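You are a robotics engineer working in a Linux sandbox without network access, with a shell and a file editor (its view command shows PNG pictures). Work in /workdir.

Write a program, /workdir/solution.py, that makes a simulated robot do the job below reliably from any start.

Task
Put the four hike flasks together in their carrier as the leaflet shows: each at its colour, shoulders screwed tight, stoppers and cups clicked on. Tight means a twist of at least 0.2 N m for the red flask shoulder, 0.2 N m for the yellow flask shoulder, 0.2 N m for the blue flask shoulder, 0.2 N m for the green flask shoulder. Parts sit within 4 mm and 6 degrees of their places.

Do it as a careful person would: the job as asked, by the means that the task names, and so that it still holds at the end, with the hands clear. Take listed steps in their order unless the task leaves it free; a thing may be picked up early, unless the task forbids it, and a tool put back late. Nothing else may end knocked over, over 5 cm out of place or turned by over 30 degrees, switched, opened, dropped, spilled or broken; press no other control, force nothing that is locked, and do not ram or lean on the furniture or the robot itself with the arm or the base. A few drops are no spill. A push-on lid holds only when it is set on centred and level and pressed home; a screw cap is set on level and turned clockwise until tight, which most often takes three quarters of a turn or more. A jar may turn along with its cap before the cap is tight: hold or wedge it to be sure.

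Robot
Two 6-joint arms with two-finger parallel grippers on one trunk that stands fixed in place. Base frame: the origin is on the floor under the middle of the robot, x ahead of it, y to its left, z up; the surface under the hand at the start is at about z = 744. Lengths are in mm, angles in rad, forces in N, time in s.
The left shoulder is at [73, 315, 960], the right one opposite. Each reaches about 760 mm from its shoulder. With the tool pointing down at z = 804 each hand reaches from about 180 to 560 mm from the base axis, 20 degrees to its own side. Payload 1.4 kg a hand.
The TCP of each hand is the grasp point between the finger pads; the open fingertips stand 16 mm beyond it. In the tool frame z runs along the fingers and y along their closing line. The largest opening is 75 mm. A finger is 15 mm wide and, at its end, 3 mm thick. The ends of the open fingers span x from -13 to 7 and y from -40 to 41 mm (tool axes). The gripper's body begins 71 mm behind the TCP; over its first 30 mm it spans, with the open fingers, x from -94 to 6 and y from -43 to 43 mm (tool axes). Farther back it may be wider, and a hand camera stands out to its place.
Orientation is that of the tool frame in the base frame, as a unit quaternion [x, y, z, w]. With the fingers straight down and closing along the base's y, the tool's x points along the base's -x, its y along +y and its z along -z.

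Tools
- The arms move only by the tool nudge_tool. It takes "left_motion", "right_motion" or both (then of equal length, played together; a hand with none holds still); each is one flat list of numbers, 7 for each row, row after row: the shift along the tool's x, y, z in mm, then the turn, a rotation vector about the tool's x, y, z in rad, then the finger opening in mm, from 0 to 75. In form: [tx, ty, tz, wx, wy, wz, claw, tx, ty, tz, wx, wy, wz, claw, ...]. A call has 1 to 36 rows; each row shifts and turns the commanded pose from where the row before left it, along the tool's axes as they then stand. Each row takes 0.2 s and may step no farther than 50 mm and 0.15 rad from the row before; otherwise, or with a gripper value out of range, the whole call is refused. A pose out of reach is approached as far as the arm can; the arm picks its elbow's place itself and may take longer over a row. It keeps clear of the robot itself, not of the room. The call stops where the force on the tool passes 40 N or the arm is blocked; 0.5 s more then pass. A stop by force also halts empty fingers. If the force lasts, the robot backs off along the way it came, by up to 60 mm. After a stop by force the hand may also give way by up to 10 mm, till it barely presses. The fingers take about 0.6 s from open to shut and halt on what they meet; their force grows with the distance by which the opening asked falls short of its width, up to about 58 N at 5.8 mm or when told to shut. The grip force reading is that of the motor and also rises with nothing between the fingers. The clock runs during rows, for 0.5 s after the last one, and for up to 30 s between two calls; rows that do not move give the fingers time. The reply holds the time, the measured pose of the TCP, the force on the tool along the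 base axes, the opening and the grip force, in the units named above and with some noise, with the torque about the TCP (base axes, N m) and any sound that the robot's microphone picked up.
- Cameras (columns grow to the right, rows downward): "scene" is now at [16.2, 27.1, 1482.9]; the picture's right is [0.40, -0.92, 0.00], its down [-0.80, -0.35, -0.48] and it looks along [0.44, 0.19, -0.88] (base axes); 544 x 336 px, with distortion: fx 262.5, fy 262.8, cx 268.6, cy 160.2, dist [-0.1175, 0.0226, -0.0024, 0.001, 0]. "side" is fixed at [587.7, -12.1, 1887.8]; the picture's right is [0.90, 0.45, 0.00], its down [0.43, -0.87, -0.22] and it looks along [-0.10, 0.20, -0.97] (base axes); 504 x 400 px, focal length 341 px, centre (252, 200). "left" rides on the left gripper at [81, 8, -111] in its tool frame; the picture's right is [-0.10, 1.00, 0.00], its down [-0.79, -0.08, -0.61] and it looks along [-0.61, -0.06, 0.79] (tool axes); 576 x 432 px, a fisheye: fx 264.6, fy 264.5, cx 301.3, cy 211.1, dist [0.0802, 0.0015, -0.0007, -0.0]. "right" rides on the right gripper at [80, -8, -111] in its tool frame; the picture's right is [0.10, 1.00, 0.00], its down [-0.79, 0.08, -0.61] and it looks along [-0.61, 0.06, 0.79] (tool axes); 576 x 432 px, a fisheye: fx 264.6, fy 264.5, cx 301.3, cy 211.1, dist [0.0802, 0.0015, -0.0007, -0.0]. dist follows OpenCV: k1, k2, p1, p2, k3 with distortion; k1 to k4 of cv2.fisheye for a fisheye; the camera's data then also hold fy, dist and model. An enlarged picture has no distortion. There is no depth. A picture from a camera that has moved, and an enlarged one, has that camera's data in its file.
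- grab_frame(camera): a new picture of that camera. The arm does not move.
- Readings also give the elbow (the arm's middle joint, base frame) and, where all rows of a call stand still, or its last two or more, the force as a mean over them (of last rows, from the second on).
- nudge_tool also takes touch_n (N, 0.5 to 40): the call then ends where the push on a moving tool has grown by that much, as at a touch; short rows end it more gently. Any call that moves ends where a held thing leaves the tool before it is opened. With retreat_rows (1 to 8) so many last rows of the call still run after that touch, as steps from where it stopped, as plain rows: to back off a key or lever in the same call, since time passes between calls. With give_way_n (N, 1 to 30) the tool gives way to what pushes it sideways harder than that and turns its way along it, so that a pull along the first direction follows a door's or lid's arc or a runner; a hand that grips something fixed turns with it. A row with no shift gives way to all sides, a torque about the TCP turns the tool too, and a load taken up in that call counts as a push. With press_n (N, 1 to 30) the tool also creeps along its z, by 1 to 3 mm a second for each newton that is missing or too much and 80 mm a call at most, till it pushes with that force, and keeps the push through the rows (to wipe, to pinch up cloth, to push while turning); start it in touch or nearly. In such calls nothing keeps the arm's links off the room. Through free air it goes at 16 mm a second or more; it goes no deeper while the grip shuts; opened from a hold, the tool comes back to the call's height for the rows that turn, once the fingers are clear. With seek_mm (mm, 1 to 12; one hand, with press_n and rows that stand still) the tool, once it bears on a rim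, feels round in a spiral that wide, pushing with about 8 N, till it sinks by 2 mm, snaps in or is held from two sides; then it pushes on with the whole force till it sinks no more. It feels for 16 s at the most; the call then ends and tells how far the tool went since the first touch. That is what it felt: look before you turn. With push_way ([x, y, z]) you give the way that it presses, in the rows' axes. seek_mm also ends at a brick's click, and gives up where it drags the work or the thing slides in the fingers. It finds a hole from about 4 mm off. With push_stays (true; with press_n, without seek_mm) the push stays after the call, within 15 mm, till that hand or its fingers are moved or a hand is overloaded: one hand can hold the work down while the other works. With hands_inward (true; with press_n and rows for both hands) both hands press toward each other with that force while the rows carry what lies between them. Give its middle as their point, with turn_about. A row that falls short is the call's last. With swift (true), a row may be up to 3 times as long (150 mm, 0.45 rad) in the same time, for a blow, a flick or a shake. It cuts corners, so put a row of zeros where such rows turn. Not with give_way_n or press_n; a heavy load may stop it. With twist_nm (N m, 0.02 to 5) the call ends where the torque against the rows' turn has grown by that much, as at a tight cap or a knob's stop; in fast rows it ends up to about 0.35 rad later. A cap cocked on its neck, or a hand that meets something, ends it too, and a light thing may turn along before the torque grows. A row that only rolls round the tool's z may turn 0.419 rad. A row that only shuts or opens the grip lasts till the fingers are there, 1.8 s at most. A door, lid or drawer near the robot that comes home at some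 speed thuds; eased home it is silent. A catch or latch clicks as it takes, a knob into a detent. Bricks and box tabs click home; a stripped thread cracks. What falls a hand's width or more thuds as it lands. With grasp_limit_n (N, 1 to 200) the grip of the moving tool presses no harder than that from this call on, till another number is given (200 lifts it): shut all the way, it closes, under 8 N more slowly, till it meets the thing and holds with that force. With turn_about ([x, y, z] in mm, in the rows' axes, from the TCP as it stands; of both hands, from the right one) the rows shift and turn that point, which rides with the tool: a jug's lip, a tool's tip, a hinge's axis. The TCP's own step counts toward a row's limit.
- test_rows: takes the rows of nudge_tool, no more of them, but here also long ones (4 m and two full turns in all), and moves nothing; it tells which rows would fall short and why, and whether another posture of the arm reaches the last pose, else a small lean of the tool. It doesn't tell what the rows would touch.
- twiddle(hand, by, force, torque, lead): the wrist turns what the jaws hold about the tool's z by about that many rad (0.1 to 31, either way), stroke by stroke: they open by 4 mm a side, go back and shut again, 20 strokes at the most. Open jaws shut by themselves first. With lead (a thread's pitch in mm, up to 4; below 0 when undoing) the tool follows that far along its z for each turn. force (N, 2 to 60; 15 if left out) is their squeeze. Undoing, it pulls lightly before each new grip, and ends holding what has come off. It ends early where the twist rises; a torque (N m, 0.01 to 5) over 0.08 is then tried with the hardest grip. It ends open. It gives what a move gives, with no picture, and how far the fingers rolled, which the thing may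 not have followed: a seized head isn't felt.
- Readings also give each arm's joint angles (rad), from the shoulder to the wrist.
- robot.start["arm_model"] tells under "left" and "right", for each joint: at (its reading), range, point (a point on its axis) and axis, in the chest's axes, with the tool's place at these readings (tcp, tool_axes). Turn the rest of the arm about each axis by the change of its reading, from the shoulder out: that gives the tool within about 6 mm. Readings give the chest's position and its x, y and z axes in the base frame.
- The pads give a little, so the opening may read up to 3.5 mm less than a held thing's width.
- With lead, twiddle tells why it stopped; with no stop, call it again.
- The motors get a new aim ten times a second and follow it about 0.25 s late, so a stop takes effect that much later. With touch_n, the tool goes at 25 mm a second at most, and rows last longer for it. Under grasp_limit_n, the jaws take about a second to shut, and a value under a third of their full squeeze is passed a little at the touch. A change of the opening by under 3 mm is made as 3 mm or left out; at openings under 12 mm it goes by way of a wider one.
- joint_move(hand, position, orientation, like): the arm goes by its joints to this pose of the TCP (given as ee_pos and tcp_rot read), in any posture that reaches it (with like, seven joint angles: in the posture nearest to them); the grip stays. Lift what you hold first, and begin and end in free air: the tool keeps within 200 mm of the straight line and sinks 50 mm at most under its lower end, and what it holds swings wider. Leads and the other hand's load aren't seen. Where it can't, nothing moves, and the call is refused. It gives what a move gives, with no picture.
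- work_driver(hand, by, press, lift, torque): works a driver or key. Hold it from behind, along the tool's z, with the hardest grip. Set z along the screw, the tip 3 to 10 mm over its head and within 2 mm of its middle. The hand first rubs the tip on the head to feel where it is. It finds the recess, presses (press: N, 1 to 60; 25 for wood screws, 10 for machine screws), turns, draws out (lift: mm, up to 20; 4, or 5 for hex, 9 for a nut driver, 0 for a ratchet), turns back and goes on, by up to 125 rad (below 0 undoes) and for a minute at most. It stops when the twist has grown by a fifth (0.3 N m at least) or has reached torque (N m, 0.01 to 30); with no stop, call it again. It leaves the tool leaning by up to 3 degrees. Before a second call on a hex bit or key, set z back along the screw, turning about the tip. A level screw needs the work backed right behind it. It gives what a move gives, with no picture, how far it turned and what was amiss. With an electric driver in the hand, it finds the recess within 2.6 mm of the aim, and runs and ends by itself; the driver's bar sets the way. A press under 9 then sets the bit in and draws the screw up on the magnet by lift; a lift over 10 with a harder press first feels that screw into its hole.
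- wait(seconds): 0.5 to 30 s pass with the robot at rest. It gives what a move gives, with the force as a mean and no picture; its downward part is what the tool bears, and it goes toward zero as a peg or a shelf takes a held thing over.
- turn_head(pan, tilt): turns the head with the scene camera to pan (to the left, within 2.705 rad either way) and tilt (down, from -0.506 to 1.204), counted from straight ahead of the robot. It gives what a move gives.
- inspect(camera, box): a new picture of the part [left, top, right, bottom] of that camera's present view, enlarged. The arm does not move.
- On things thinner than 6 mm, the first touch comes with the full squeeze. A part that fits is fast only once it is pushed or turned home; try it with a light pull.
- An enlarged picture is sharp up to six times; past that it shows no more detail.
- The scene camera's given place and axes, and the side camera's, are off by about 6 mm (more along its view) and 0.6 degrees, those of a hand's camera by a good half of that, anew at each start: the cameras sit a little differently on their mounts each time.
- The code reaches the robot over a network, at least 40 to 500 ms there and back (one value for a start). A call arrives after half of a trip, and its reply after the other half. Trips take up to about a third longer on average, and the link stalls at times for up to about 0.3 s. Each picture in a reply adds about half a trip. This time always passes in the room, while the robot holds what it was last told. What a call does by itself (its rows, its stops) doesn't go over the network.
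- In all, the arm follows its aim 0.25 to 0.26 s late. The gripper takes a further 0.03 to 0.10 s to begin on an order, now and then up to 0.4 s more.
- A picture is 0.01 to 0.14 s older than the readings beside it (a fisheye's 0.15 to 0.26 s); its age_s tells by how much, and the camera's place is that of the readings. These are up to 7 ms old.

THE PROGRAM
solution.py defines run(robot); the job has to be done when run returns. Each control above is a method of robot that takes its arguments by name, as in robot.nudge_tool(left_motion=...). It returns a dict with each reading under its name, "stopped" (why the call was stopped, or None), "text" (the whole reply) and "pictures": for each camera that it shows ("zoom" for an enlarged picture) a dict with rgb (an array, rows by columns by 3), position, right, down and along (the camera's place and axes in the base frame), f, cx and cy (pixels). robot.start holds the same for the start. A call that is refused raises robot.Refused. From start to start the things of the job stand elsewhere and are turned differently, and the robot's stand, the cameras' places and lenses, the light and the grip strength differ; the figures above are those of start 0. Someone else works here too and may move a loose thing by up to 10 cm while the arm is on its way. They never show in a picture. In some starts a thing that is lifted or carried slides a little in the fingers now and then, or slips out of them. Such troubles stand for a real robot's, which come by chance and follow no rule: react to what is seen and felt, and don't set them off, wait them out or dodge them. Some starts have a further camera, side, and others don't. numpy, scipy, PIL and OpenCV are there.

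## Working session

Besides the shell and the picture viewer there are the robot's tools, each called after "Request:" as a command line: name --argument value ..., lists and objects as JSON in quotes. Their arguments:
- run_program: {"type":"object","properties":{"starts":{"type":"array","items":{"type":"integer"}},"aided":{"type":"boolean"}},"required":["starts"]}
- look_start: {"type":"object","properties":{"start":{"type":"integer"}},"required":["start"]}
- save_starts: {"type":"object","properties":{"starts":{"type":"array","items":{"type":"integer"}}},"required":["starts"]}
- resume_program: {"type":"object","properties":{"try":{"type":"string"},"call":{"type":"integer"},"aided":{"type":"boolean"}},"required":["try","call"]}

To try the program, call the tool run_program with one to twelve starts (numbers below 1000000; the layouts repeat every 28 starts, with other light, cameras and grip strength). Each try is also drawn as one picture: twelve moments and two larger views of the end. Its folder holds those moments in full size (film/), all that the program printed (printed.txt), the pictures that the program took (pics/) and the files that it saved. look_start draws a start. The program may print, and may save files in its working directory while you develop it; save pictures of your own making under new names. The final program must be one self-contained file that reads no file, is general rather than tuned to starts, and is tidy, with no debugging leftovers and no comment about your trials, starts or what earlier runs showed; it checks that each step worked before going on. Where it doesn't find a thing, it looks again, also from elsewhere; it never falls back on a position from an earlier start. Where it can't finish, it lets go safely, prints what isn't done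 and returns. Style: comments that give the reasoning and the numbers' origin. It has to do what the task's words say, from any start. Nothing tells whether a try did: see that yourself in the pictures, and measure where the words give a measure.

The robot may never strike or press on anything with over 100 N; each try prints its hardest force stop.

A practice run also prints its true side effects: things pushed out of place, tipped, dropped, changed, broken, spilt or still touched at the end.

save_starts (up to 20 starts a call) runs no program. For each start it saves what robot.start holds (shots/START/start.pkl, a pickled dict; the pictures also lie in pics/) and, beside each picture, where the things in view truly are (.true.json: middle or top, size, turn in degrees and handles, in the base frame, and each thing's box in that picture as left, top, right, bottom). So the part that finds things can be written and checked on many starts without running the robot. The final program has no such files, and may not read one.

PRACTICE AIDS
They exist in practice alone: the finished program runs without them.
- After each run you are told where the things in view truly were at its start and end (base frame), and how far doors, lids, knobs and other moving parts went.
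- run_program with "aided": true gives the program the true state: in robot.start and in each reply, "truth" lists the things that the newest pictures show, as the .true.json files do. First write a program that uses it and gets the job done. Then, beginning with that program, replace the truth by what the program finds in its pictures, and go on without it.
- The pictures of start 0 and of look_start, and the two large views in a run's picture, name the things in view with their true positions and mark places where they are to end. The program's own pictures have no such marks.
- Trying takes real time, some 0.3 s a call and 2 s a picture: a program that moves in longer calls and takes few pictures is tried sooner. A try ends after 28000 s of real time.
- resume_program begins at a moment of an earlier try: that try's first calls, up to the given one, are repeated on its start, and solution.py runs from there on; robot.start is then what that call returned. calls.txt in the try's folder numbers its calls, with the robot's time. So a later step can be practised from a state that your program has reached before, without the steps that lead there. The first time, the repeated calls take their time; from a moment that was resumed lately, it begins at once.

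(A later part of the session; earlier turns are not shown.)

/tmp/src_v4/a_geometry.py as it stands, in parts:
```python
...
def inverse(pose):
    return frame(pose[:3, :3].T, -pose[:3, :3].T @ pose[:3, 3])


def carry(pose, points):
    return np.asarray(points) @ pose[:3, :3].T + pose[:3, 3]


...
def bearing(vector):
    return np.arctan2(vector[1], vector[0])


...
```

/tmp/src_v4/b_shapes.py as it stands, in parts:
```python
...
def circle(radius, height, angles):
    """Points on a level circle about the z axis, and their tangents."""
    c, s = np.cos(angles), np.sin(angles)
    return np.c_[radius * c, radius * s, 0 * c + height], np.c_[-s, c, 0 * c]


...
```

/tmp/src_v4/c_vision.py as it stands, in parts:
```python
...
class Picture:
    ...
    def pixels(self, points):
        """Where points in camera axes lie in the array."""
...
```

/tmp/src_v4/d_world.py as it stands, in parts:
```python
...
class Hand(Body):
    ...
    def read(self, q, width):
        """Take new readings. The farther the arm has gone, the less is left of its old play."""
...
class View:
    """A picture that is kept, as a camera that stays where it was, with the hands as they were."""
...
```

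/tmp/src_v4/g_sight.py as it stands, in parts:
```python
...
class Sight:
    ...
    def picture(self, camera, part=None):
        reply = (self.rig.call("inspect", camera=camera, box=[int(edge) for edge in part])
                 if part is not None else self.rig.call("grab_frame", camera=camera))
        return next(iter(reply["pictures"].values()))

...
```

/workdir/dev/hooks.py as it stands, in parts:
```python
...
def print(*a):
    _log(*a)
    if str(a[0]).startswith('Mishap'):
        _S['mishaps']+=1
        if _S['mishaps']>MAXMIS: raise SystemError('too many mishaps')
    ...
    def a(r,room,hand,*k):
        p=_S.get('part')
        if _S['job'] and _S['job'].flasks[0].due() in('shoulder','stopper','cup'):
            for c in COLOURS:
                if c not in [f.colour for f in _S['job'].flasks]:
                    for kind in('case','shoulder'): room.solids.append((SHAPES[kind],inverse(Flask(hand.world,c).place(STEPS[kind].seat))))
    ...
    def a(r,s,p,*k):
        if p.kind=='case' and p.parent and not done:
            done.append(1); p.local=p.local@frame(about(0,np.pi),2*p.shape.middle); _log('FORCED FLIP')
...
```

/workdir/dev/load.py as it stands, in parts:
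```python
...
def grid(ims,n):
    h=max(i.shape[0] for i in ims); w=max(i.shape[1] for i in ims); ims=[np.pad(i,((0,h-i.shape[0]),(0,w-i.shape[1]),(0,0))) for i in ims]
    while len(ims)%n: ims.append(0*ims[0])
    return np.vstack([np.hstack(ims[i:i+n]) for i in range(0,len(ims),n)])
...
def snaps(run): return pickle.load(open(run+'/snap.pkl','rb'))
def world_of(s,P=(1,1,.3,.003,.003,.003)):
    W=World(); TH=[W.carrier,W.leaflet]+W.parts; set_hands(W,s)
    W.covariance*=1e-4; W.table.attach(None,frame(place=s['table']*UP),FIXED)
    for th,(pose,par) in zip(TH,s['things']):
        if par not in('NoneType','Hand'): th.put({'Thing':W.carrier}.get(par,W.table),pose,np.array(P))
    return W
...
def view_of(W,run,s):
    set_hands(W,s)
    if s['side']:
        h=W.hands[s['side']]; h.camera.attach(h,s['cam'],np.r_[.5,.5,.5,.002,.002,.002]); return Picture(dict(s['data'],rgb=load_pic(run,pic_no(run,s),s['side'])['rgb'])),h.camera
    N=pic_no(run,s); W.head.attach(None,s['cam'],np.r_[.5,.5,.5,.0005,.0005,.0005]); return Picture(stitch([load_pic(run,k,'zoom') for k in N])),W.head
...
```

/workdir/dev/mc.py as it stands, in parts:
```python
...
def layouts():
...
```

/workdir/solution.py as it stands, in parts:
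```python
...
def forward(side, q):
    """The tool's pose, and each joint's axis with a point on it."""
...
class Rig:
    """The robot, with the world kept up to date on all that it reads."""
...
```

```bash
cd /workdir; cat dev/hooks.py; cat dev/load.py; ls runs/069_start8/v01[78]*
```

```text
# ===== dev hooks
import pickle,time,builtins,os
np.set_printoptions(precision=1,suppress=True,linewidth=200)
_F=open('log.txt','w'); _S=dict(job=None,truth=None,n=0,pic=0,mishaps=0,t0=time.time(),last={}); _SNAP=[]
def _log(*a):
    r=_S['job'].rig.reply if _S['job'] else {'t':0}
    builtins.print('%d/%.0f'%(_S['n'],r['t']),*a,file=_F,flush=True)
def print(*a):
    _log(*a)
    if str(a[0]).startswith('Mishap'):
        _S['mishaps']+=1
        if _S['mishaps']>MAXMIS: raise SystemError('too many mishaps')
def _true(th):
    c=[t for t in _S['truth'] or [] if t['name'].endswith(th.kind) and (th.colour not in COLOURS or t['name'].startswith(th.colour))]
    if not c: return None
    t=min(c,key=lambda t:np.linalg.norm(t['centre']-th.middle()))
    return t if th.kind!='stopper' or np.linalg.norm(t['centre']-th.middle())<25 else None
def _err(th):
    t=_true(th)
    return '%s est%s %s tilt %.1f'%(th,th.middle().round(),'err%s'%(th.middle()-t['centre']) if t else '',np.degrees(np.arccos(min(1,th.pose()[2,2]))))+('/%s'%t['tilt'] if t else '')
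def _wrap(cls,name,before=None,after=None):
    f=getattr(cls,name)
    def g(*a,**k):
        if before: before(*a,**k)
        r=f(*a,**k)
        if after: after(r,*a,**k)
        return r
    setattr(cls,name,g)
def _call(r,rig,control,**k):
    _S['n']+=1
    if time.time()-_S['t0']>MAXREAL: raise SystemError('too long')
    if r.get('truth'):
        _S['truth']=r['truth']; busy=_S.get('part')
        for i,t in enumerate(r['truth']):
            key=(i,t['name']); o=_S['last'].get(key)
            if o is not None and np.linalg.norm(np.subtract(o,t['centre']))>4 and not (busy and t['name'].endswith(busy.kind) and (busy.colour=='grey' or t['name'].startswith(busy.colour)) and isinstance(busy.parent,Hand)): _log('  TRUE MOVE',key,o,'->',t['centre'],t['tilt'])
            _S['last'][key]=t['centre']
    x=[l for l in r['text'].split('\n') if l and not l.startswith(tuple(a+b for a in('left_','right_') for b in('ee_pos','tcp_rot','wrist_force','torque','width','grip_force','joint','elbow'))+('chest','head','t:','left joints','right joints','left_mean','right_mean'))]
    if x and control not in('grab_frame','inspect','wait') and not all('mean' in l or 'so far' in l for l in x): _log('  TEXT',control,x,*([r[a+'_wrist_force'] for a in('left','right')] if r.get('stopped') else []))
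_wrap(Rig,'call',after=_call)
_wrap(Job,'__init__',after=lambda r,j,*a:_S.update(job=j))
def _review(M,sight,pic,cam):
    im=pic.rgb[...,::-1].copy(); w=sight.world
    for th,m in M.items():
        o=m.outline
        if m.visible and len(o.pixels):
            for u,v in o.pixels: im[int(round(v)),int(round(u))]=(255,255,255) if m.good else (0,255,255)
            cv2.putText(im,'%.0f'%(100*m.score),tuple(o.pixels.mean(0).astype(int)),0,.35,(255,255,0),1)
    cv2.putText(im,str(_S['n']),(4,14),0,.5,(255,255,255),1); cv2.imwrite('v%04d.jpg'%_S['n'],im,[1,90])
    _SNAP.append(dict(n=_S['n'],cam=cam.pose(),data={k:v for k,v in pic.data.items() if k!='rgb'},table=w.table.pose()[2,3],things=[(t.pose(),type(t.parent).__name__) for t in [w.carrier,w.leaflet]+w.parts],hands={s:(h.q,h.error(),h.shift(),h.width) for s,h in w.hands.items()},truth=_S['truth'],side=cam.parent and cam.parent.side))
    _log('  look %d/%d'%(sum(m.good for m in M.values()),sum(m.visible for m in M.values())),*['%s:%.2f%s'%(t,m.score,'GONE'*int(m.gone)) for t,m in M.items() if m.gone or isinstance(t.parent,Hand)],*[_err(t) for t in M if t is _S.get('part')])
_wrap(Sight,'review',after=_review)
def _move(j,m,f): _S['part']=m.part; _S['flask']=f; _log('MOVE',m.part,'->',f.colour if m.final else m.place[:3,3],m.arm.side,'tilt %.1f cost %.1f'%(np.arccos(-m.tool[2,2]),m.cost),'real %.0f'%(time.time()-_S['t0']))
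def _rel(part,f):
    t=_true(part); c=_true(f.carrier)
    if not t or not c: return ''
    w=np.array(c['centre'])-20*UP+about(2,np.radians(c['yaw']))@WELLS[f.colour]
    if f.parts: w[:2]=_true(f.parts[0])['centre'][:2]
    return 'TRUE rel well %s tilt %s'%(np.array(t['centre'])-part.shape.middle-w,t['tilt'])
_wrap(Job,'carry_out',before=_move,after=lambda r,j,m,f:_log('DONE',m.part,_rel(m.part,f) if m.final else _err(m.part)))
_wrap(Job,'close_on',after=lambda r,j,a,p:_log('  closed',a.hand.width,'pad in part',carry(inverse(p.pose())@a.hand.pose(),PAD),_err(p)))
_wrap(Job,'line_up',after=lambda r,j,a,p,*k:_log('  lined',p.kind,_rel(p,_S['flask'])))
_wrap(Job,'insert',after=lambda r,j,a,p,f:_log('  inserted',np.round(f.miss(p),1),_rel(p,f)))
_wrap(Arm,'settle',before=lambda *a:_S.update(n0=_S['n']),after=lambda r,a,p,*k:_log('  settle x%d'%(_S['n']-_S['n0']),a.hand.pose()[:3,3]-p[:3,3],(a.sag*1e3).round()))
_wrap(Arm,'push',after=lambda r,a,f,*k,**kk:k or _log('  push',f,np.round(_S['flask'].miss(_S['part']),1),_rel(_S['part'],_S['flask'])))
def _tw(r,j,a,*k):
    j.sight.picture(a.side); T={t['name']:t for t in _S['truth']}; c=_S['flask'].colour
    if c+' flask shoulder' in T:
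        x,y,z=T[c+' flask shoulder'],T[c+' flask case'],T['flask carrier']; _log('   rel',(x['yaw']-y['yaw'])%360,'T %.2f'%r,'case',y['yaw'],y['tilt'],'carrier',z['centre'],z['yaw'],z['tilt'],j.rig.reply[a.side+'_wrist_force'],j.rig.reply[a.side+'_torque'])
def _acc(m):
    if isinstance(m.thing.parent,Hand) and m.thing.kind!='gripper' and m.spread[3:,3:].trace()>.008: _log('  SLID',m.thing,np.round(m.moved[:3],1),np.degrees(m.moved[3:]),round(m.score,2))
_wrap(Match,'accept',before=_acc)
_EV=[]
_wrap(World,'fit_views',after=lambda e,w,p,v:_EV.append((round(e,2),round(np.degrees(np.arccos(np.clip(p.pose()[2,2],-1,1)))),p.pose()[:3,2])))
def _judge(r,w,p,g,v,l):
    A=sorted(_EV,key=lambda a:-a[0]); A=[a for k,a in enumerate(A) if all(a[2]@b[2]<.95 for b in A[:k])][:3]; _EV.clear()
    if 1: _log('  FREE',len(g),len(v),_err(p) if p.parent else '%s not found'%p,*['%s/%s'%a[:2] for a in A] if p.parent else '')
    if g and g[-1][1] is RESTING:
        pickle.dump(dict(snap=_SNAP[-1],part=w.parts.index(p),guesses=g,views=[(x.picture.data,x.picture.cast,x.eye,[P for _,P in x.hands]) for x in v]),open('close%04d.pkl'%_S['n'],'wb'))
_wrap(World,'judge',after=_judge)
def only(*cs): _wrap(Job,'__init__',after=lambda r,j,*a:setattr(j,'flasks',[f for f in j.flasks if f.colour in cs]))
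def _bodies(j):
    w=j.world; return [w.table,w.head,w.carrier,w.leaflet]+w.parts+[b for h in w.hands.values() for b in(h,h.camera,h.gripper)]
def _save(j,*a):
    B=_bodies(j); ix=lambda b:B.index(b) if b else None
    pickle.dump(dict(n=_S['n'],x=j.world.state,P=j.world.covariance,B=[(ix(b.parent),b.local,b.pivot) for b in B],F=[[ix(p) for p in f.parts] for f in j.flasks],A=[(a.aim,a.opening,a.parked,a.sag) for a in j.rig.arms],C=[ix(c) for c in j.sight.calibrated],E=j.table_edges),open('state%04d.pkl'%_S['n'],'wb'))
def _load(j):
    d=pickle.load(open(RESUME,'rb')); B=_bodies(j); j.world.state,j.world.covariance=d['x'],d['P']; _S['n']=d['n']
    for b,(p,l,v) in zip(B,d['B']): b.parent,b.local,b.pivot=(None if p is None else B[p]),l,v
    for f,p in zip(j.flasks,d['F']): f.parts=[B[i] for i in p]
    for a,v in zip(j.rig.arms,d['A']): a.aim,a.opening,a.parked,a.sag=v
    j.sight.calibrated={B[i] for i in d['C']}; j.table_edges=d['E']
_wrap(Job,'choose',before=_save)
RESUME=None; _survey=Job.survey
Job.survey=lambda j,e:_load(j) if RESUME else _survey(j,e)
def upto(kind):
    def b(j,e):
        if min(len(f.parts) for f in j.flasks)>list(STEPS).index(kind): raise SystemError('enough')
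    _wrap(Job,'fit_one',before=b)
def drops(**chance):
    "dev only: open the fingers in mid-travel"
    seen=set(); rnd=[]
    def arm_it(j,arm,part,flask,place,final):
        if not rnd: rnd.append(np.random.default_rng(int(abs(sum(j.rig.robot.start['left_ee_pos'])+7*sum(j.rig.robot.start['right_ee_pos']))*10)+SEED))
        if part not in seen:
            seen.add(part)
            if rnd[0].random()<chance.get(part.kind,0): _S['drop']=(arm.side+'_motion',rnd[0].uniform(.15,.6))
    _wrap(Job,'carry_to',before=arm_it)
    f=Rig.call
    def call(rig,control,**k):
        d=_S.get('drop')
        if d and d[0] in k:
            _S['drop']=None; R=np.reshape(k[d[0]],(-1,7)); n=int(len(R)*d[1]); R=R[:n+2]; R[n:,6]=75; k[d[0]]=R.ravel().tolist()
            r=f(rig,control,**k); _log('  FORCED DROP',_S['part'],_S['part'].middle()); return dict(r,stopped='dropped it')
        return f(rig,control,**k)
    Rig.call=call
def neighbours():
    "dev only: plan as if the other wells were filled"
    def a(r,room,hand,*k):
        p=_S.get('part')
        if _S['job'] and _S['job'].flasks[0].due() in('shoulder','stopper','cup'):
            for c in COLOURS:
                if c not in [f.colour for f in _S['job'].flasks]:
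                    for kind in('case','shoulder'): room.solids.append((SHAPES[kind],inverse(Flask(hand.world,c).place(STEPS[kind].seat))))
    _wrap(Room,'__init__',after=a)
_follow=Arm.follow
def _fol(a,path,speed=.9,force=0):
    q0=a.hand.q; P0=a.hand.pose()
    try: _follow(a,path,speed,force)
    finally:
        if force>10:
            r=a.rig.reply
            with np.printoptions(precision=2): _log('  HARD',force,'q0',q0,'goal',path[-1]-q0,'went',a.hand.q-q0,'lead',force*a.give(path[-1]),'pad',carry(a.hand.pose(),PAD)-carry(P0,PAD),'turn',rotation_vector(a.hand.pose()[:3,:3]@P0[:3,:3].T),r[a.side+'_wrist_force'],r[a.side+'_torque'])
Arm.follow=_fol
SEED=0; MAXREAL=2200
_run=run
def run(robot):
    if 'scene' not in robot.start['pictures']: robot.start['pictures'].update(robot.grab_frame(camera='scene')['pictures'])
    try: _run(robot)
    except SystemError as e: builtins.print(e)
    finally:
        pickle.dump(_SNAP,open('snap.pkl','wb')); j=_S['job']
        builtins.print([len(f.parts) for f in j.flasks],'mishaps',_S['mishaps'],'real %.0f'%(time.time()-_S['t0']),'cpu %.0f'%time.process_time(),'MB',__import__('resource').getrusage(0).ru_maxrss//1024,os.environ.get('OMP_NUM_THREADS'),os.environ.get('OPENBLAS_NUM_THREADS'),cv2.getNumThreads())
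def flip_once():
    done=[]
    def a(r,s,p,*k):
        if p.kind=='case' and p.parent and not done:
            done.append(1); p.local=p.local@frame(about(0,np.pi),2*p.shape.middle); _log('FORCED FLIP')
    _wrap(Sight,'examine',after=a)
def prefilled(n):
    "dev only: the first n kinds are in the flasks already"
    def a(r,s,pic):
        j=_S['job']; w=j.world
        if w.carrier.parent and not j.flasks[0].parts:
            for k in list(STEPS)[:n]:
                for f in j.flasks: f.add(next(p for p in w.parts if p.kind==k and not p.parent and p.colour in(f.colour,'grey')))
    _wrap(Sight,'search_landmarks',after=a); fit=Job.fit_one
    def up(j,e):
        for arm in j.rig.arms:
            if arm.hand.pose()[2,3]<1000 and arm.hand.pose()[0,3]>400 and abs(arm.hand.pose()[1,3])<500: arm.line(shifted(arm.hand.pose(),(-50,0,70)))
    _wrap(Job,'survey',before=up)
def watch_clicks():
    def a(r,arm,f,*k,**kk):
        if k or kk: return
        j=_S['job']; rep=arm.rig.reply; fl=_S['flask']; T=[_true(p) for p in fl.parts]
        _log('   F',rep[arm.side+'_wrist_force'],rep[arm.side+'_torque'],'w',rep[arm.side+'_width'],[(t['centre'],t['tilt']) for t in T if t])
        if f in(12,34): cv2.imwrite('c%04d.jpg'%_S['n'],j.sight.picture(arm.side,[200,60,400,240])['rgb'][...,::-1])
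    _wrap(Arm,'push',after=a)
def after_drop(i):
    "dev only: resume with a saved state in which part i has since been dropped; arms parked"
    fit=Job.fit_one
    def a(r,j,e):
        for arm in j.rig.arms: arm.aim,arm.parked,arm.opening,arm.sag=None,True,OPEN,np.zeros(6)
        j.world.parts[i].parent=None; j.sight.find_lost(j.seats)
    _wrap(Job,'survey',after=a)
def _dig(j,p): _log('DIG',_err(p)); _S['dig']=1
def _tk(j,m):
    if _S.get('dig'): _move(j,m,j.flasks[0])
_wrap(Job,'dig_out',before=_dig); _wrap(Job,'take',before=_tk); _wrap(Job,'fit_one',before=lambda *a:_S.update(dig=0))
_wrap(Job,'in_way_of',after=lambda r,j,p:_log('  in way',*r))
def drop_behind(kind,nth=1,by=70):
    "dev only: let the nth part of this kind fall behind the carrier"
    seen=[]
    def a(tool,j,arm,part,flask,place,final):
        if final and part.kind==kind and part not in seen:
            seen.append(part)
            if len(seen)==nth:
                for d,t in ((by,0),(by,.2),(by,.4),(by-20,.4)):
                    T=shifted(tool,(d,0,45+STEPS[kind].mouth-STEPS[kind].seat))@frame(about(1,-t))
                    if arm.hand.joints_for(T)[1]>0: break
                arm.line(T); _log('  FORCED DROP',part,part.middle()); arm.fingers(OPEN); raise Mishap('dropped it')
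    _wrap(Job,'carry_to',after=a)
import glob,pickle,time,sys,os
os.environ.setdefault('OMP_NUM_THREADS','1'); os.environ.setdefault('OPENBLAS_NUM_THREADS','1')
for _f in sorted(glob.glob('/workdir/src/*.py')): exec(compile(open(_f).read(),_f,'exec'))
np.set_printoptions(precision=2,suppress=True,linewidth=170); cv2.setNumThreads(1)
def paint(pic,outs,s=1,labels=None):
    im=cv2.resize(pic.rgb[...,::-1],None,fx=s,fy=s,interpolation=cv2.INTER_CUBIC)
    for k,o in enumerate(outs):
        for u,v in (o.pixels+.5)*s-.5: cv2.circle(im,(int(round(u)),int(round(v))),1,(255,0,255),-1)
        if labels and len(o.pixels): cv2.putText(im,labels[k],tuple((o.pixels.mean(0)*s).astype(int)),0,.45,(255,255,0),1)
    return im
def grid(ims,n):
    h=max(i.shape[0] for i in ims); w=max(i.shape[1] for i in ims); ims=[np.pad(i,((0,h-i.shape[0]),(0,w-i.shape[1]),(0,0))) for i in ims]
    while len(ims)%n: ims.append(0*ims[0])
    return np.vstack([np.hstack(ims[i:i+n]) for i in range(0,len(ims),n)])
def true_of(T,th):
    c=[t for t in T if t['name'].endswith(th.kind) and (th.colour not in COLOURS or t['name'].startswith(th.colour))]
    return min(c,key=lambda t:np.linalg.norm(t['centre']-th.middle())) if c else None
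def replay(run,n):
    """world, picture and camera of the look at call n"""
    from PIL import Image
    W=World(); TH=[W.carrier,W.leaflet]+W.parts
    S=[s for s in pickle.load(open(run+'/snap.pkl','rb')) if s['side']]
    P=sorted([p for p in glob.glob(run+'/pics/*.png') if ('left' in p or 'right' in p) and not os.path.basename(p).startswith('000')],key=lambda p:(int(os.path.basename(p).split('_')[0]),p))
    s,p=next((s,p) for s,p in zip(S,P[-len(S):]) if s['n']==n)
    for side,(q,e,sh,w) in s['hands'].items():
        h=W.hands[side]; h.q=q; h.width=w; W.state[h.entries]=np.r_[e,np.zeros(6),sh]
    W.covariance*=1e-4; W.table.attach(None,frame(place=s['table']*UP),FIXED); h=W.hands[s['side']]
    for th,(pose,par) in zip(TH,s['things']):
        if par!='NoneType': th.put({'Hand':h,'Thing':W.carrier}.get(par,W.table),pose,np.r_[1,1,.3,.003,.003,.003])
    h.camera.attach(h,s['cam'],FIXED)
    return W,Picture(dict(s['data'],rgb=np.array(Image.open(p).convert('RGB')))),h.camera,s
def load_pic(run,n,name):
    import json
    from PIL import Image
    d=json.load(open('%s/pics/%03d_%s.json'%(run,n,name))); d['rgb']=np.array(Image.open('%s/pics/%03d_%s.png'%(run,n,name)).convert('RGB')); return d
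def snaps(run): return pickle.load(open(run+'/snap.pkl','rb'))
def world_of(s,P=(1,1,.3,.003,.003,.003)):
    W=World(); TH=[W.carrier,W.leaflet]+W.parts; set_hands(W,s)
    W.covariance*=1e-4; W.table.attach(None,frame(place=s['table']*UP),FIXED)
    for th,(pose,par) in zip(TH,s['things']):
        if par not in('NoneType','Hand'): th.put({'Thing':W.carrier}.get(par,W.table),pose,np.array(P))
    return W
def set_hands(W,s):
    for side,(q,e,sh,w) in s['hands'].items():
        h=W.hands[side]; h.q=q; h.width=w; W.state[h.entries]=np.r_[e,np.zeros(6),sh]
def view_of(W,run,s):
    set_hands(W,s)
    if s['side']:
        h=W.hands[s['side']]; h.camera.attach(h,s['cam'],np.r_[.5,.5,.5,.002,.002,.002]); return Picture(dict(s['data'],rgb=load_pic(run,pic_no(run,s),s['side'])['rgb'])),h.camera
    N=pic_no(run,s); W.head.attach(None,s['cam'],np.r_[.5,.5,.5,.0005,.0005,.0005]); return Picture(stitch([load_pic(run,k,'zoom') for k in N])),W.head
def pic_no(run,s):
    S=[x['n'] for x in snaps(run) if x['side']==s['side']]; i=S.index(s['n'])
    P=sorted(int(os.path.basename(p).split('_')[0]) for p in glob.glob(run+'/pics/*_%s.png'%(s['side'] or 'zoom'))); P=[p for p in P if p]
    return P[i] if s['side'] else P[9*i:9*i+9]
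runs/069_start8/v0171.jpg
runs/069_start8/v0172.jpg
runs/069_start8/v0177.jpg
runs/069_start8/v0179.jpg
runs/069_start8/v0186.jpg
runs/069_start8/v0189.jpg
```

```bash
cd /workdir; python - <<'E'
exec(open('dev/load.py').read())
ims=[cv2.imread('runs/069_start8/v%04d.jpg'%n) for n in (166,171,179,186)]
cv2.imwrite('/tmp/a.png',grid(ims,2))
S={s['n']:s for s in snaps('runs/069_start8')}
for n in (179,186):
    print(n,S[n]['hands']['right'])
    print([ (t['name'],t['centre'],t['tilt']) for t in S[n]['truth'] if 'green flask case' in t['name'] or 'carrier' in t['name']])
E
```

```text
179 (array([ 0.61,  0.54,  1.07,  0.76, -0.08, -0.08]), array([-0.  ,  0.  ,  0.02, -0.03,  0.02,  0.01]), array([-7.52,  3.51,  3.74]), 31.0)
[('flask carrier', [501.0, 144.0, 766.0], 0), ('green flask case', [502.0, 23.0, 816.0], 0)]
186 (array([ 0.6 ,  0.53,  1.07,  0.76, -0.08, -0.09]), array([ 0.  ,  0.  ,  0.02, -0.03,  0.02,  0.02]), array([-7.44,  3.38,  3.76]), 30.4)
[('flask carrier', [501.0, 144.0, 766.0], 0), ('green flask case', [503.0, 24.0, 816.0], 0)]
```

View /tmp/a.png

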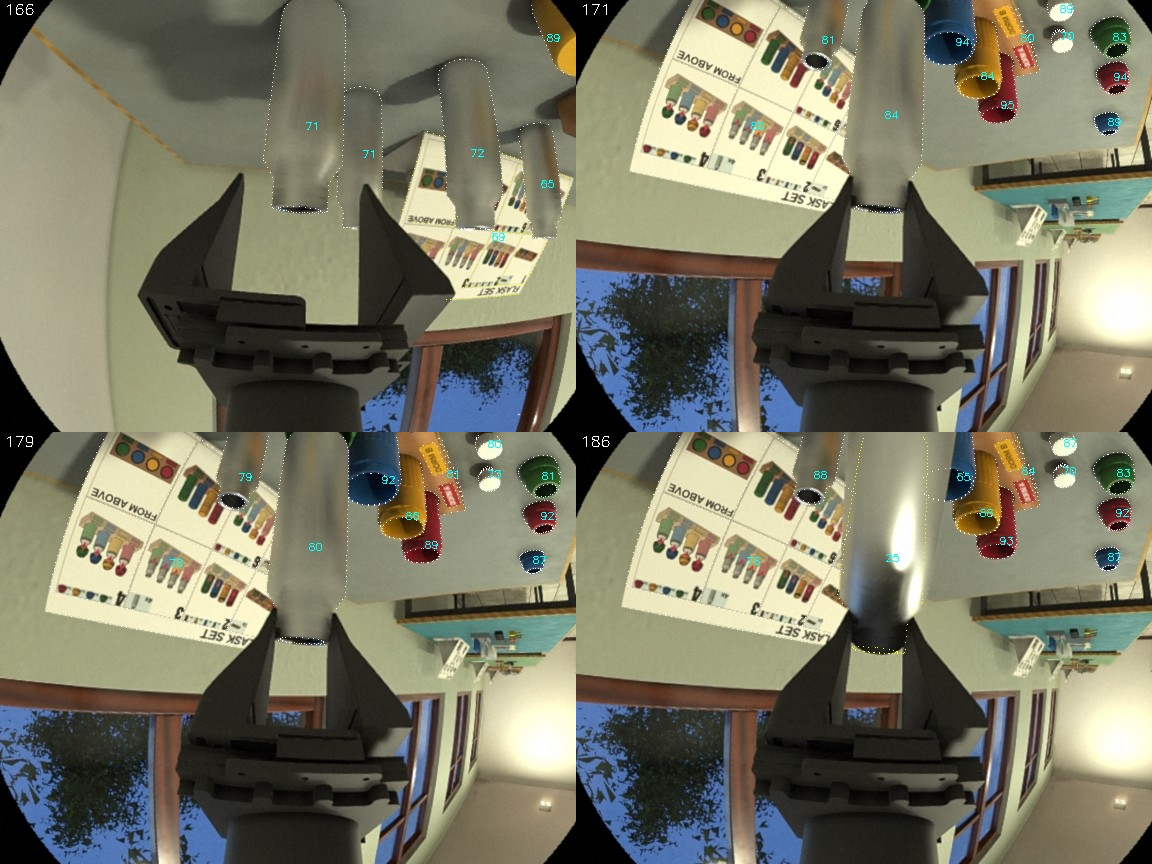

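```bash
cd /workdir; cp -r src /tmp/src_v5a; sed -n 150,400p <(grep -v '^ ' runs/069_start8/log.txt) | grep -E 'Mishap|MOVE|DONE|FREE|FORCED' | cut -c1-170 | head -50
cat src/*.py > solution.py; cat >> solution.py <<'E'
def run(robot):
    np.set_printoptions(precision=3,suppress=True)
    rig=Rig(robot); arm=rig.arms[0]
    def show(tag):
        r=robot.inspect(camera='scene',box=[200,20,420,160]); robot.grab_frame(camera='right')
        print(tag,arm.hand.q,forward('right',arm.hand.q)[0][:3,3],rig.reply['right_wrist_force'],rig.reply['right_width'])
        r=robot.grab_frame(camera='right')
        print([(t['name'],t['centre'],t['tilt']) for t in r['truth'] if abs(t['centre'][1]-23)<50 and abs(t['centre'][0]-502)<60])
    show('now')
E
```

```text
314/806   FREE 28 12 liner not found
314/806   FREE 28 12 liner est[497. 820. 783.] err[-117.5  802.8  -36.5] tilt 95.4/0 0.6/94 0.38/99 0.36/104
355/914   FREE 30 4 liner not found
355/914   FREE 28 12 liner not found
355/914   FREE 28 12 liner est[690. -53. 776.] err[ 75.6 -69.6 -42.9] tilt 93.3/0 1.45/96 1.23/2 0.85/94
402/1025   FREE 30 10 liner not found
402/1025   FREE 28 12 liner est[329. 823. 787.] err[-284.5  806.   -31.9] tilt 84.2/0 0.6/84 0.46/103 0.37/100
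443/1131   FREE 30 4 liner est[317. 844. 768.] err[-297.3  826.8  -50.8] tilt 90.7/0 0.41/91 0.18/90 0.05/90
443/1131 MOVE liner -> [418.6 548.  770.6] left tilt 0.4 cost 12.7 real 1158
453/1187 Mishap: the fingers closed to 0.0 mm on the liner.
502/1273   FREE 28 12 liner est[687. -56. 779.] err[ 73.4 -72.8 -40. ] tilt 94.7/0 1.29/3 0.88/95 0.69/179
549/1380   FREE 30 10 liner not found
549/1380   FREE 28 12 liner est[548. 808. 787.] err[-65.5 791.5 -32.5] tilt 88.6/0 0.55/89 0.54/2 0.43/108
591/1486   FREE 30 5 liner not found
591/1486   FREE 27 12 liner not found
591/1486   FREE 27 12 liner est[687. -55. 779.] err[ 72.8 -72.4 -39.8] tilt 95.3/0 1.34/95 1.17/5 1.03/93
638/1596   FREE 30 10 liner not found
638/1596   FREE 28 12 liner est[496. 815. 787.] err[-118.1  797.6  -31.5] tilt 91.1/0 0.64/91 0.57/85 0.45/86
679/1702   FREE 30 4 liner not found
679/1702   FREE 28 12 liner est[688. -56. 779.] err[ 73.5 -72.9 -40.4] tilt 95.2/0 1.25/95 1.01/4 0.32/102
726/1809   FREE 30 10 liner not found
726/1809   FREE 28 12 liner est[ 567. -472.  769.] err[-13.3  21.8   0.2] tilt 86.1/90 1.04/98 0.96/86 0.36/101
765/1915   FREE 30 2 liner est[ 574. -493.  772.] err[-6.1  1.   3. ] tilt 90.5/90 0.65/90 0.05/90 0.0/0
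765/1915 MOVE liner -> [ 313.6 -148.   770.3] right tilt 0.4 cost 12.6 real 1846
791/2011   TRUE MOVE (8, 'flask liner') [360.0, -80.0, 770.0] -> [349.0, -74.0, 769.0] 90
793/2014 DONE liner liner est[347. -75. 770.] err[-1.5 -0.6  1.1] tilt 90.0/90
793/2014 MOVE liner -> [545.  410.  746.8] left tilt 0.2 cost 8.4 real 1915
825/2110 DONE liner liner est[548. 409. 820.] err[-0.3  0.4  0.6] tilt 0.0/0
825/2110 MOVE liner -> green left tilt 0.7 cost 1.8 real 1982
858/2192 DONE liner TRUE rel well [0.  0.  5.2] tilt 0
858/2192 MOVE liner -> blue left tilt 0.7 cost 2.8 real 2057
890/2277 DONE liner TRUE rel well [1.  0.  5.2] tilt 0
890/2277 MOVE liner -> yellow left tilt 0.9 cost 4.5 real 2129
906/2322   FORCED DROP liner [587.5 183.2 997. ]
907/2324 Mishap: dropped it.
908/2330   TRUE MOVE (4, 'flask liner') [708.0, 315.0, 769.0] -> [720.0, 317.0, 769.0] 90
958/2420   FREE 26 12 liner est[690. -54. 777.] err[ 65.2 177.8 -42.2] tilt 93.6/0 0.93/94 0.64/2 0.51/81
1004/2524   FREE 28 9 liner not found
1004/2524   FREE 26 12 liner est[690. -54. 776.] err[ 65.4 178.  -42.9] tilt 90.8/0 1.19/91 0.59/87 0.53/105
```

Request:
resume_program --try "069_start8" --call 180 --aided true

```text
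start 8: the program ran to its end; ended at 457 s after 3 calls; force stops 0; side effects: flask liner3 is still touched; picture: runs/070_start8/film.png
truly, at the start (base frame, mm): flask carrier middle [501.0, 144.0, 766.0], turned -94.0 degrees; red flask case middle [562.0, 397.0, 809.0], turned -58.0 degrees; flask liner middle [625.0, -232.0, 819.0], turned 104.0 degrees; yellow flask case middle [518.0, 546.0, 809.0], turned -94.0 degrees; flask liner middle [546.0, -152.0, 819.0], turned -131.0 degrees; blue flask case middle [678.0, 410.0, 809.0], turned -76.0 degrees; flask liner middle [614.0, 17.0, 819.0], turned 12.0 degrees; green flask case middle [622.0, 238.0, 809.0], turned 134.0 degrees; flask liner middle [510.0, -293.0, 819.0], turned 37.0 degrees; red flask shoulder middle [339.0, 423.0, 766.0], turned 148.0 degrees; flask stopper middle [411.0, 280.0, 761.0], turned -109.0 degrees; red flask cup middle [369.0, -252.0, 770.0], turned -55.0 degrees; yellow flask shoulder middle [298.0, 198.0, 766.0], turned -112.0 degrees; flask stopper middle [397.0, 214.0, 761.0], turned -81.0 degrees; yellow flask cup middle [436.0, -123.0, 770.0], turned 75.0 degrees; blue flask shoulder middle [359.0, 618.0, 766.0], turned -50.0 degrees
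truly, at the end (base frame, mm): flask carrier middle [501.0, 144.0, 766.0], turned -94.0 degrees; red flask case middle [520.0, 263.0, 816.0], turned -68.0 degrees; flask liner middle [625.0, -232.0, 819.0], turned 104.0 degrees; yellow flask case middle [514.0, 183.0, 816.0], turned -76.0 degrees; flask liner middle [546.0, -152.0, 819.0], turned -131.0 degrees; blue flask case middle [508.0, 103.0, 816.0], turned -90.0 degrees; flask liner middle [614.0, 17.0, 819.0], turned 12.0 degrees; green flask case middle [504.0, 24.0, 816.0], turned 94.0 degrees; flask liner middle [506.0, 24.0, 946.0], turned 80.0 degrees; red flask shoulder middle [339.0, 423.0, 766.0], turned 148.0 degrees; flask stopper middle [411.0, 280.0, 761.0], turned -109.0 degrees; red flask cup middle [369.0, -252.0, 770.0], turned -55.0 degrees; yellow flask shoulder middle [298.0, 198.0, 766.0], turned -112.0 degrees; flask stopper middle [397.0, 214.0, 761.0], turned -81.0 degrees; yellow flask cup middle [436.0, -123.0, 770.0], turned 75.0 degrees; blue flask shoulder middle [359.0, 618.0, 766.0], turned -50.0 degrees
now [ 0.604  0.529  1.179  0.648 -0.083 -0.09 ] [ 501.2   16.3 1013. ] [-1.0, -0.5, -1.5] 31.0
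[('green flask case', [504.0, 24.0, 816.0], 1), ('flask liner', [506.0, 24.0, 946.0], 1)]
```

```bash
cd /workdir; cat dev/q22.py | head -40; for s in 3 4 8; do echo == $s; grep -n -A22 'FORCED' runs/069_start$s/log.txt | grep -v '^[0-9]*- ' | cut -c1-150; done; python - <<'E'
exec(open('dev/load.py').read())
for s in (3,4,8):
    S=snaps('runs/069_start%d'%s)
    print([t for t in S[-1]['truth'] if 'liner' in t['name'] and t['tilt']>10])
E
```

```text
exec(open('dev/load.py').read())
def load_close(f):
    d=pickle.load(open(f,'rb')); W=world_of(d['snap']); part=W.parts[d['part']]
    sol=[s for h in W.hands.values() for s,_ in h.solids()]; V=[]
    for data,cast,eye,hands in d['views']:
        v=View.__new__(View); v.picture=Picture(data,cast); v.eye=eye; v.hands=list(zip(sol,hands)); V.append(v)
    return d,W,part,V
if __name__=='__main__':
    d,W,part,V=load_close('runs/054_start22/close0250.pkl')
    x,P=W.state,W.covariance
    for seed in range(2):
      for pose,doubt in d['guesses']:
        W.state,W.covariance=x.copy(),P.copy(); part.put(W.table,pose,doubt); E=[]
        for v in V:
            part.doubt(BETWEEN_VIEWS); m=W.match(v.picture,v,part); E.append(round(m.evidence,2))
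            if m.good: m.accept()
            elif sum(E)<-.1: break
        if sum(E)>0 or doubt[2]>5: print(seed,doubt[2],pose[:3,2],part.middle(),round(sum(E),2),np.array(E),W.has_room(part))
== 3
121:232/540   FORCED DROP liner [555.  190.8 992.8]
122-233/542   TEXT nudge_tool ['heard: thud']
123-233/542 Mishap: dropped it.
124-234/547   TRUE MOVE (4, 'flask liner') [643.0, 259.0, 782.0] -> [592.0, 298.0, 762.0] 90
125-236/551   TEXT nudge_tool ['left hand out of reach, approached as far as the arm can: row 8 (row 8: joint 4 at its end (1 is at the shoulder); sho
126-249/562   look 20/21
127-252/571   look 17/17
128-255/576   look 21/21
129-258/582   look 14/14
130-261/586   look 16/16
131-264/590   look 15/15
132-269/603   look 17/17
133-272/609   look 19/19
134-275/613   look 16/17
135-278/618   look 7/8
136-281/622   look 13/14
137-284/628   look 7/7
138-284/628   FREE 26 12 liner not found
139-284/628   FREE 26 12 liner not found
140-284/628   FREE 26 12 liner est[687. 871. 778.] err[187.7 522.2 -47.5] tilt 78.7/0 1.43/99 0.8/82 0.65/6
141-289/669   look 17/17
142-293/675   look 20/20
143-297/680   look 14/14
== 4
123:238/567   FORCED DROP liner [630.6 313.8 993.7]
124-239/569   TEXT nudge_tool ['heard: thud']
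125-239/569 Mishap: dropped it.
126-242/578   TEXT nudge_tool ["left hand out of reach, approached as far as the arm can: row 8 (row 8: the arm can't take that pose from this posture
127-255/589   look 20/21
128-258/599   look 19/19
129-261/604   look 20/20
130-264/610   look 16/16
131-267/614   look 15/16
132-270/619   look 17/19
133-275/632   look 15/17
134-278/638   look 20/20
135-281/642   look 17/17
136-284/646   look 10/10
137-287/651   look 17/17
138-290/656   look 7/7
139-290/656   FREE 26 12 liner est[517. 890. 775.] err[-98.4 611.4 -36.3] tilt 91.8/43 0.83/97 0.48/1 0.4/92
140-295/699   look 19/19
141-299/705   look 20/20
142-302/710   look 16/16
143-306/714   look 16/16
144-310/719   look 18/19
145-315/732   look 16/17
== 8
369:906/2322   FORCED DROP liner [587.5 183.2 997. ]
370-907/2324   TEXT nudge_tool ['heard: thud']
371-907/2324 Mishap: dropped it.
372-908/2330   TRUE MOVE (4, 'flask liner') [708.0, 315.0, 769.0] -> [720.0, 317.0, 769.0] 90
373-923/2346   look 19/21
374-926/2357   look 17/17
375-929/2364   look 21/21
376-932/2369   look 16/18
377-935/2374   look 19/19
378-938/2379   look 19/19
379-943/2393   look 15/15
380-946/2399   look 19/19
381-949/2404   look 17/18
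382-952/2409   look 9/9
383-955/2414   look 16/16
384-958/2420   look 4/5
385-958/2420   FREE 26 12 liner est[690. -54. 777.] err[ 65.2 177.8 -42.2] tilt 93.6/0 0.93/94 0.64/2 0.51/81
386-963/2459   look 17/17
387-966/2465   look 21/21
388-970/2471   look 16/16
389-974/2476   look 19/19
390-978/2482   look 18/19
391-984/2496   look 15/15
[{'name': 'flask liner', 'centre': [592.0, 298.0, 762.0], 'size': [46.0, 46.0, 146.0], 'yaw': -33.0, 'tilt': 90, 'foot_top_z': [729.0, 796.0]}]
[{'name': 'flask liner', 'centre': [616.0, 280.0, 811.0], 'size': [46.0, 46.0, 146.0], 'yaw': 127.0, 'tilt': 44, 'foot_top_z': [737.0, 884.0]}]
[{'name': 'flask liner', 'centre': [720.0, 317.0, 769.0], 'size': [46.0, 46.0, 146.0], 'yaw': 0.0, 'tilt': 90, 'foot_top_z': [736.0, 802.0]}]
```

```bash
cd /workdir; cat > dev/q80.py <<'E'
exec(open('dev/load.py').read())
def scene(run,n0,count=12):
    S=snaps(run); i=[s['n'] for s in S].index(n0); W=world_of(S[i+count-1]); V=[]
    for s in S[i:i+count]:
        p,c=view_of(W,run,s); V.append(View(p,c))
    return W,V,S
if __name__=='__main__':
  for st,n0 in ((3,249),(4,255),(8,923)):
    run='runs/069_start%d'%st; W,V,S=scene(run,n0)
    t=[t for t in S[-1]['truth'] if 'liner' in t['name'] and t['tilt']>10][0]; ims=[]
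    for v in V:
        im=v.picture.rgb[...,::-1].copy(); u=v.picture.pixels(carry(inverse(v.eye),t['centre']))
        cv2.circle(im,tuple(int(a) for a in u),3*im.shape[1]//576,(255,0,255),-1); ims.append(cv2.resize(im,(480,360),interpolation=cv2.INTER_AREA))
    cv2.imwrite('/tmp/v%d.png'%st,grid(ims,4))
E
python dev/q80.py
```

```text
(no output)
```

View /tmp/v3.png

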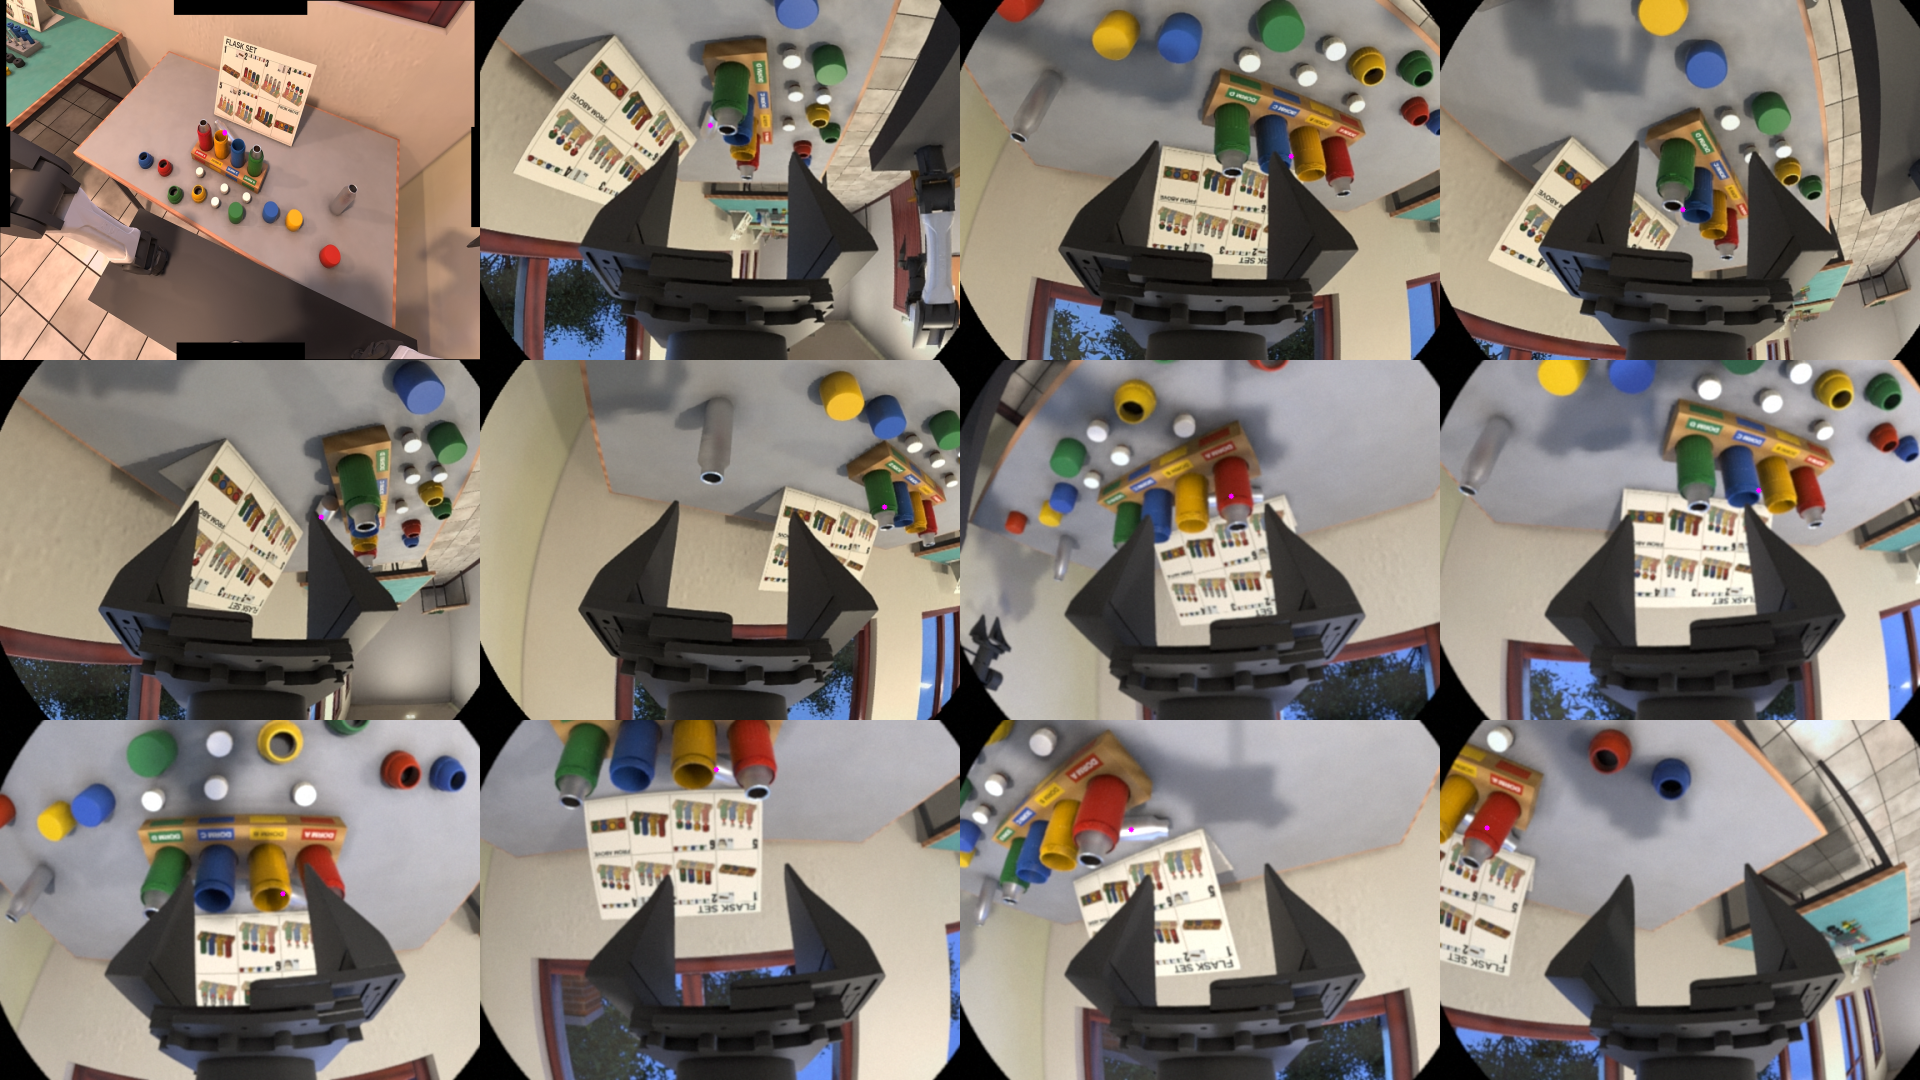

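```bash
cd /workdir; cat > dev/q81.py <<'E'
exec(open('dev/load.py').read())
L={}
for r in sorted(glob.glob('runs/0[3-6]*_start*')):
    if not os.path.exists(r+'/snap.pkl'): continue
    try: S=snaps(r)
    except Exception: continue
    if len(S)>=12 and S[0]['n']<20 and all(p!='NoneType' for _,p in S[11]['things']): L[int(r.split('start')[1])%28]=S[11]
print(sorted(L))
for k in sorted(L):
    s=L[k]; c,l=s['things'][0][0],s['things'][1][0]
    print(k,c[:3,3],round(np.degrees(bearing(c[:3,0]))),l[:3,3],round(np.degrees(bearing(l[:3,0]))))
pickle.dump(L,open('/tmp/layouts.pkl','wb'))
E
python dev/q81.py
```

```text
[0, 1, 2, 3, 4, 5, 6, 7, 8, 9, 10, 11, 12, 13, 14, 15, 16, 18, 19, 22, 24, 26]
0 [491.34 188.5  745.25] -88 [663.34 215.87 745.25] 7
1 [564.13 192.85 738.33] -86 [772.32 205.16 738.33] 10
2 [557.6  216.91 747.44] -95 [769.44 194.05 747.44] -9
3 [475.63 230.23 740.86] -96 [673.65 189.06 740.86] -4
4 [537.61 195.9  743.92] -95 [727.05 158.95 743.92] -9
5 [587.47 305.   744.82] 72 [762.63 236.61 744.82] 3
6 [582.25 264.31 739.85] -90 [740.42 181.17 739.85] -1
7 [495.29 217.89 736.95] -73 [660.21 148.44 736.95] 16
8 [500.31 145.44 745.6 ] -94 [711.06  81.45 745.6 ] -9
9 [560.29 278.03 742.27] -87 [756.6  225.89 742.27] -1
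10 [590.39 192.05 739.06] -92 [774.78 141.94 739.06] -9
11 [566.33 182.94 745.27] -94 [764.01 151.87 745.27] -6
12 [558.84 102.14 740.54] -96 [775.12 197.59 740.54] 1
13 [557.92 247.34 734.49] 100 [723.27 235.46 734.49] -15
14 [625.31  33.71 737.02] -105 [809.89  48.84 737.02] -8
15 [630.98 205.04 745.43] -91 [817.5  285.04 745.43] -2
16 [545.4  350.23 741.65] 86 [656.23 264.6  741.65] 4
18 [483.03 239.19 732.97] -82 [632.7  289.7  732.97] -5
19 [640.29 168.   737.54] 98 [768.55 238.71 737.54] -9
22 [542.03 219.5  740.08] -96 [729.87 190.72 740.08] -6
24 [497.39  27.79 739.35] -94 [706.26 -11.64 739.35] 0
26 [621.91 172.98 737.87] -105 [777.88 138.88 737.87] -16
```

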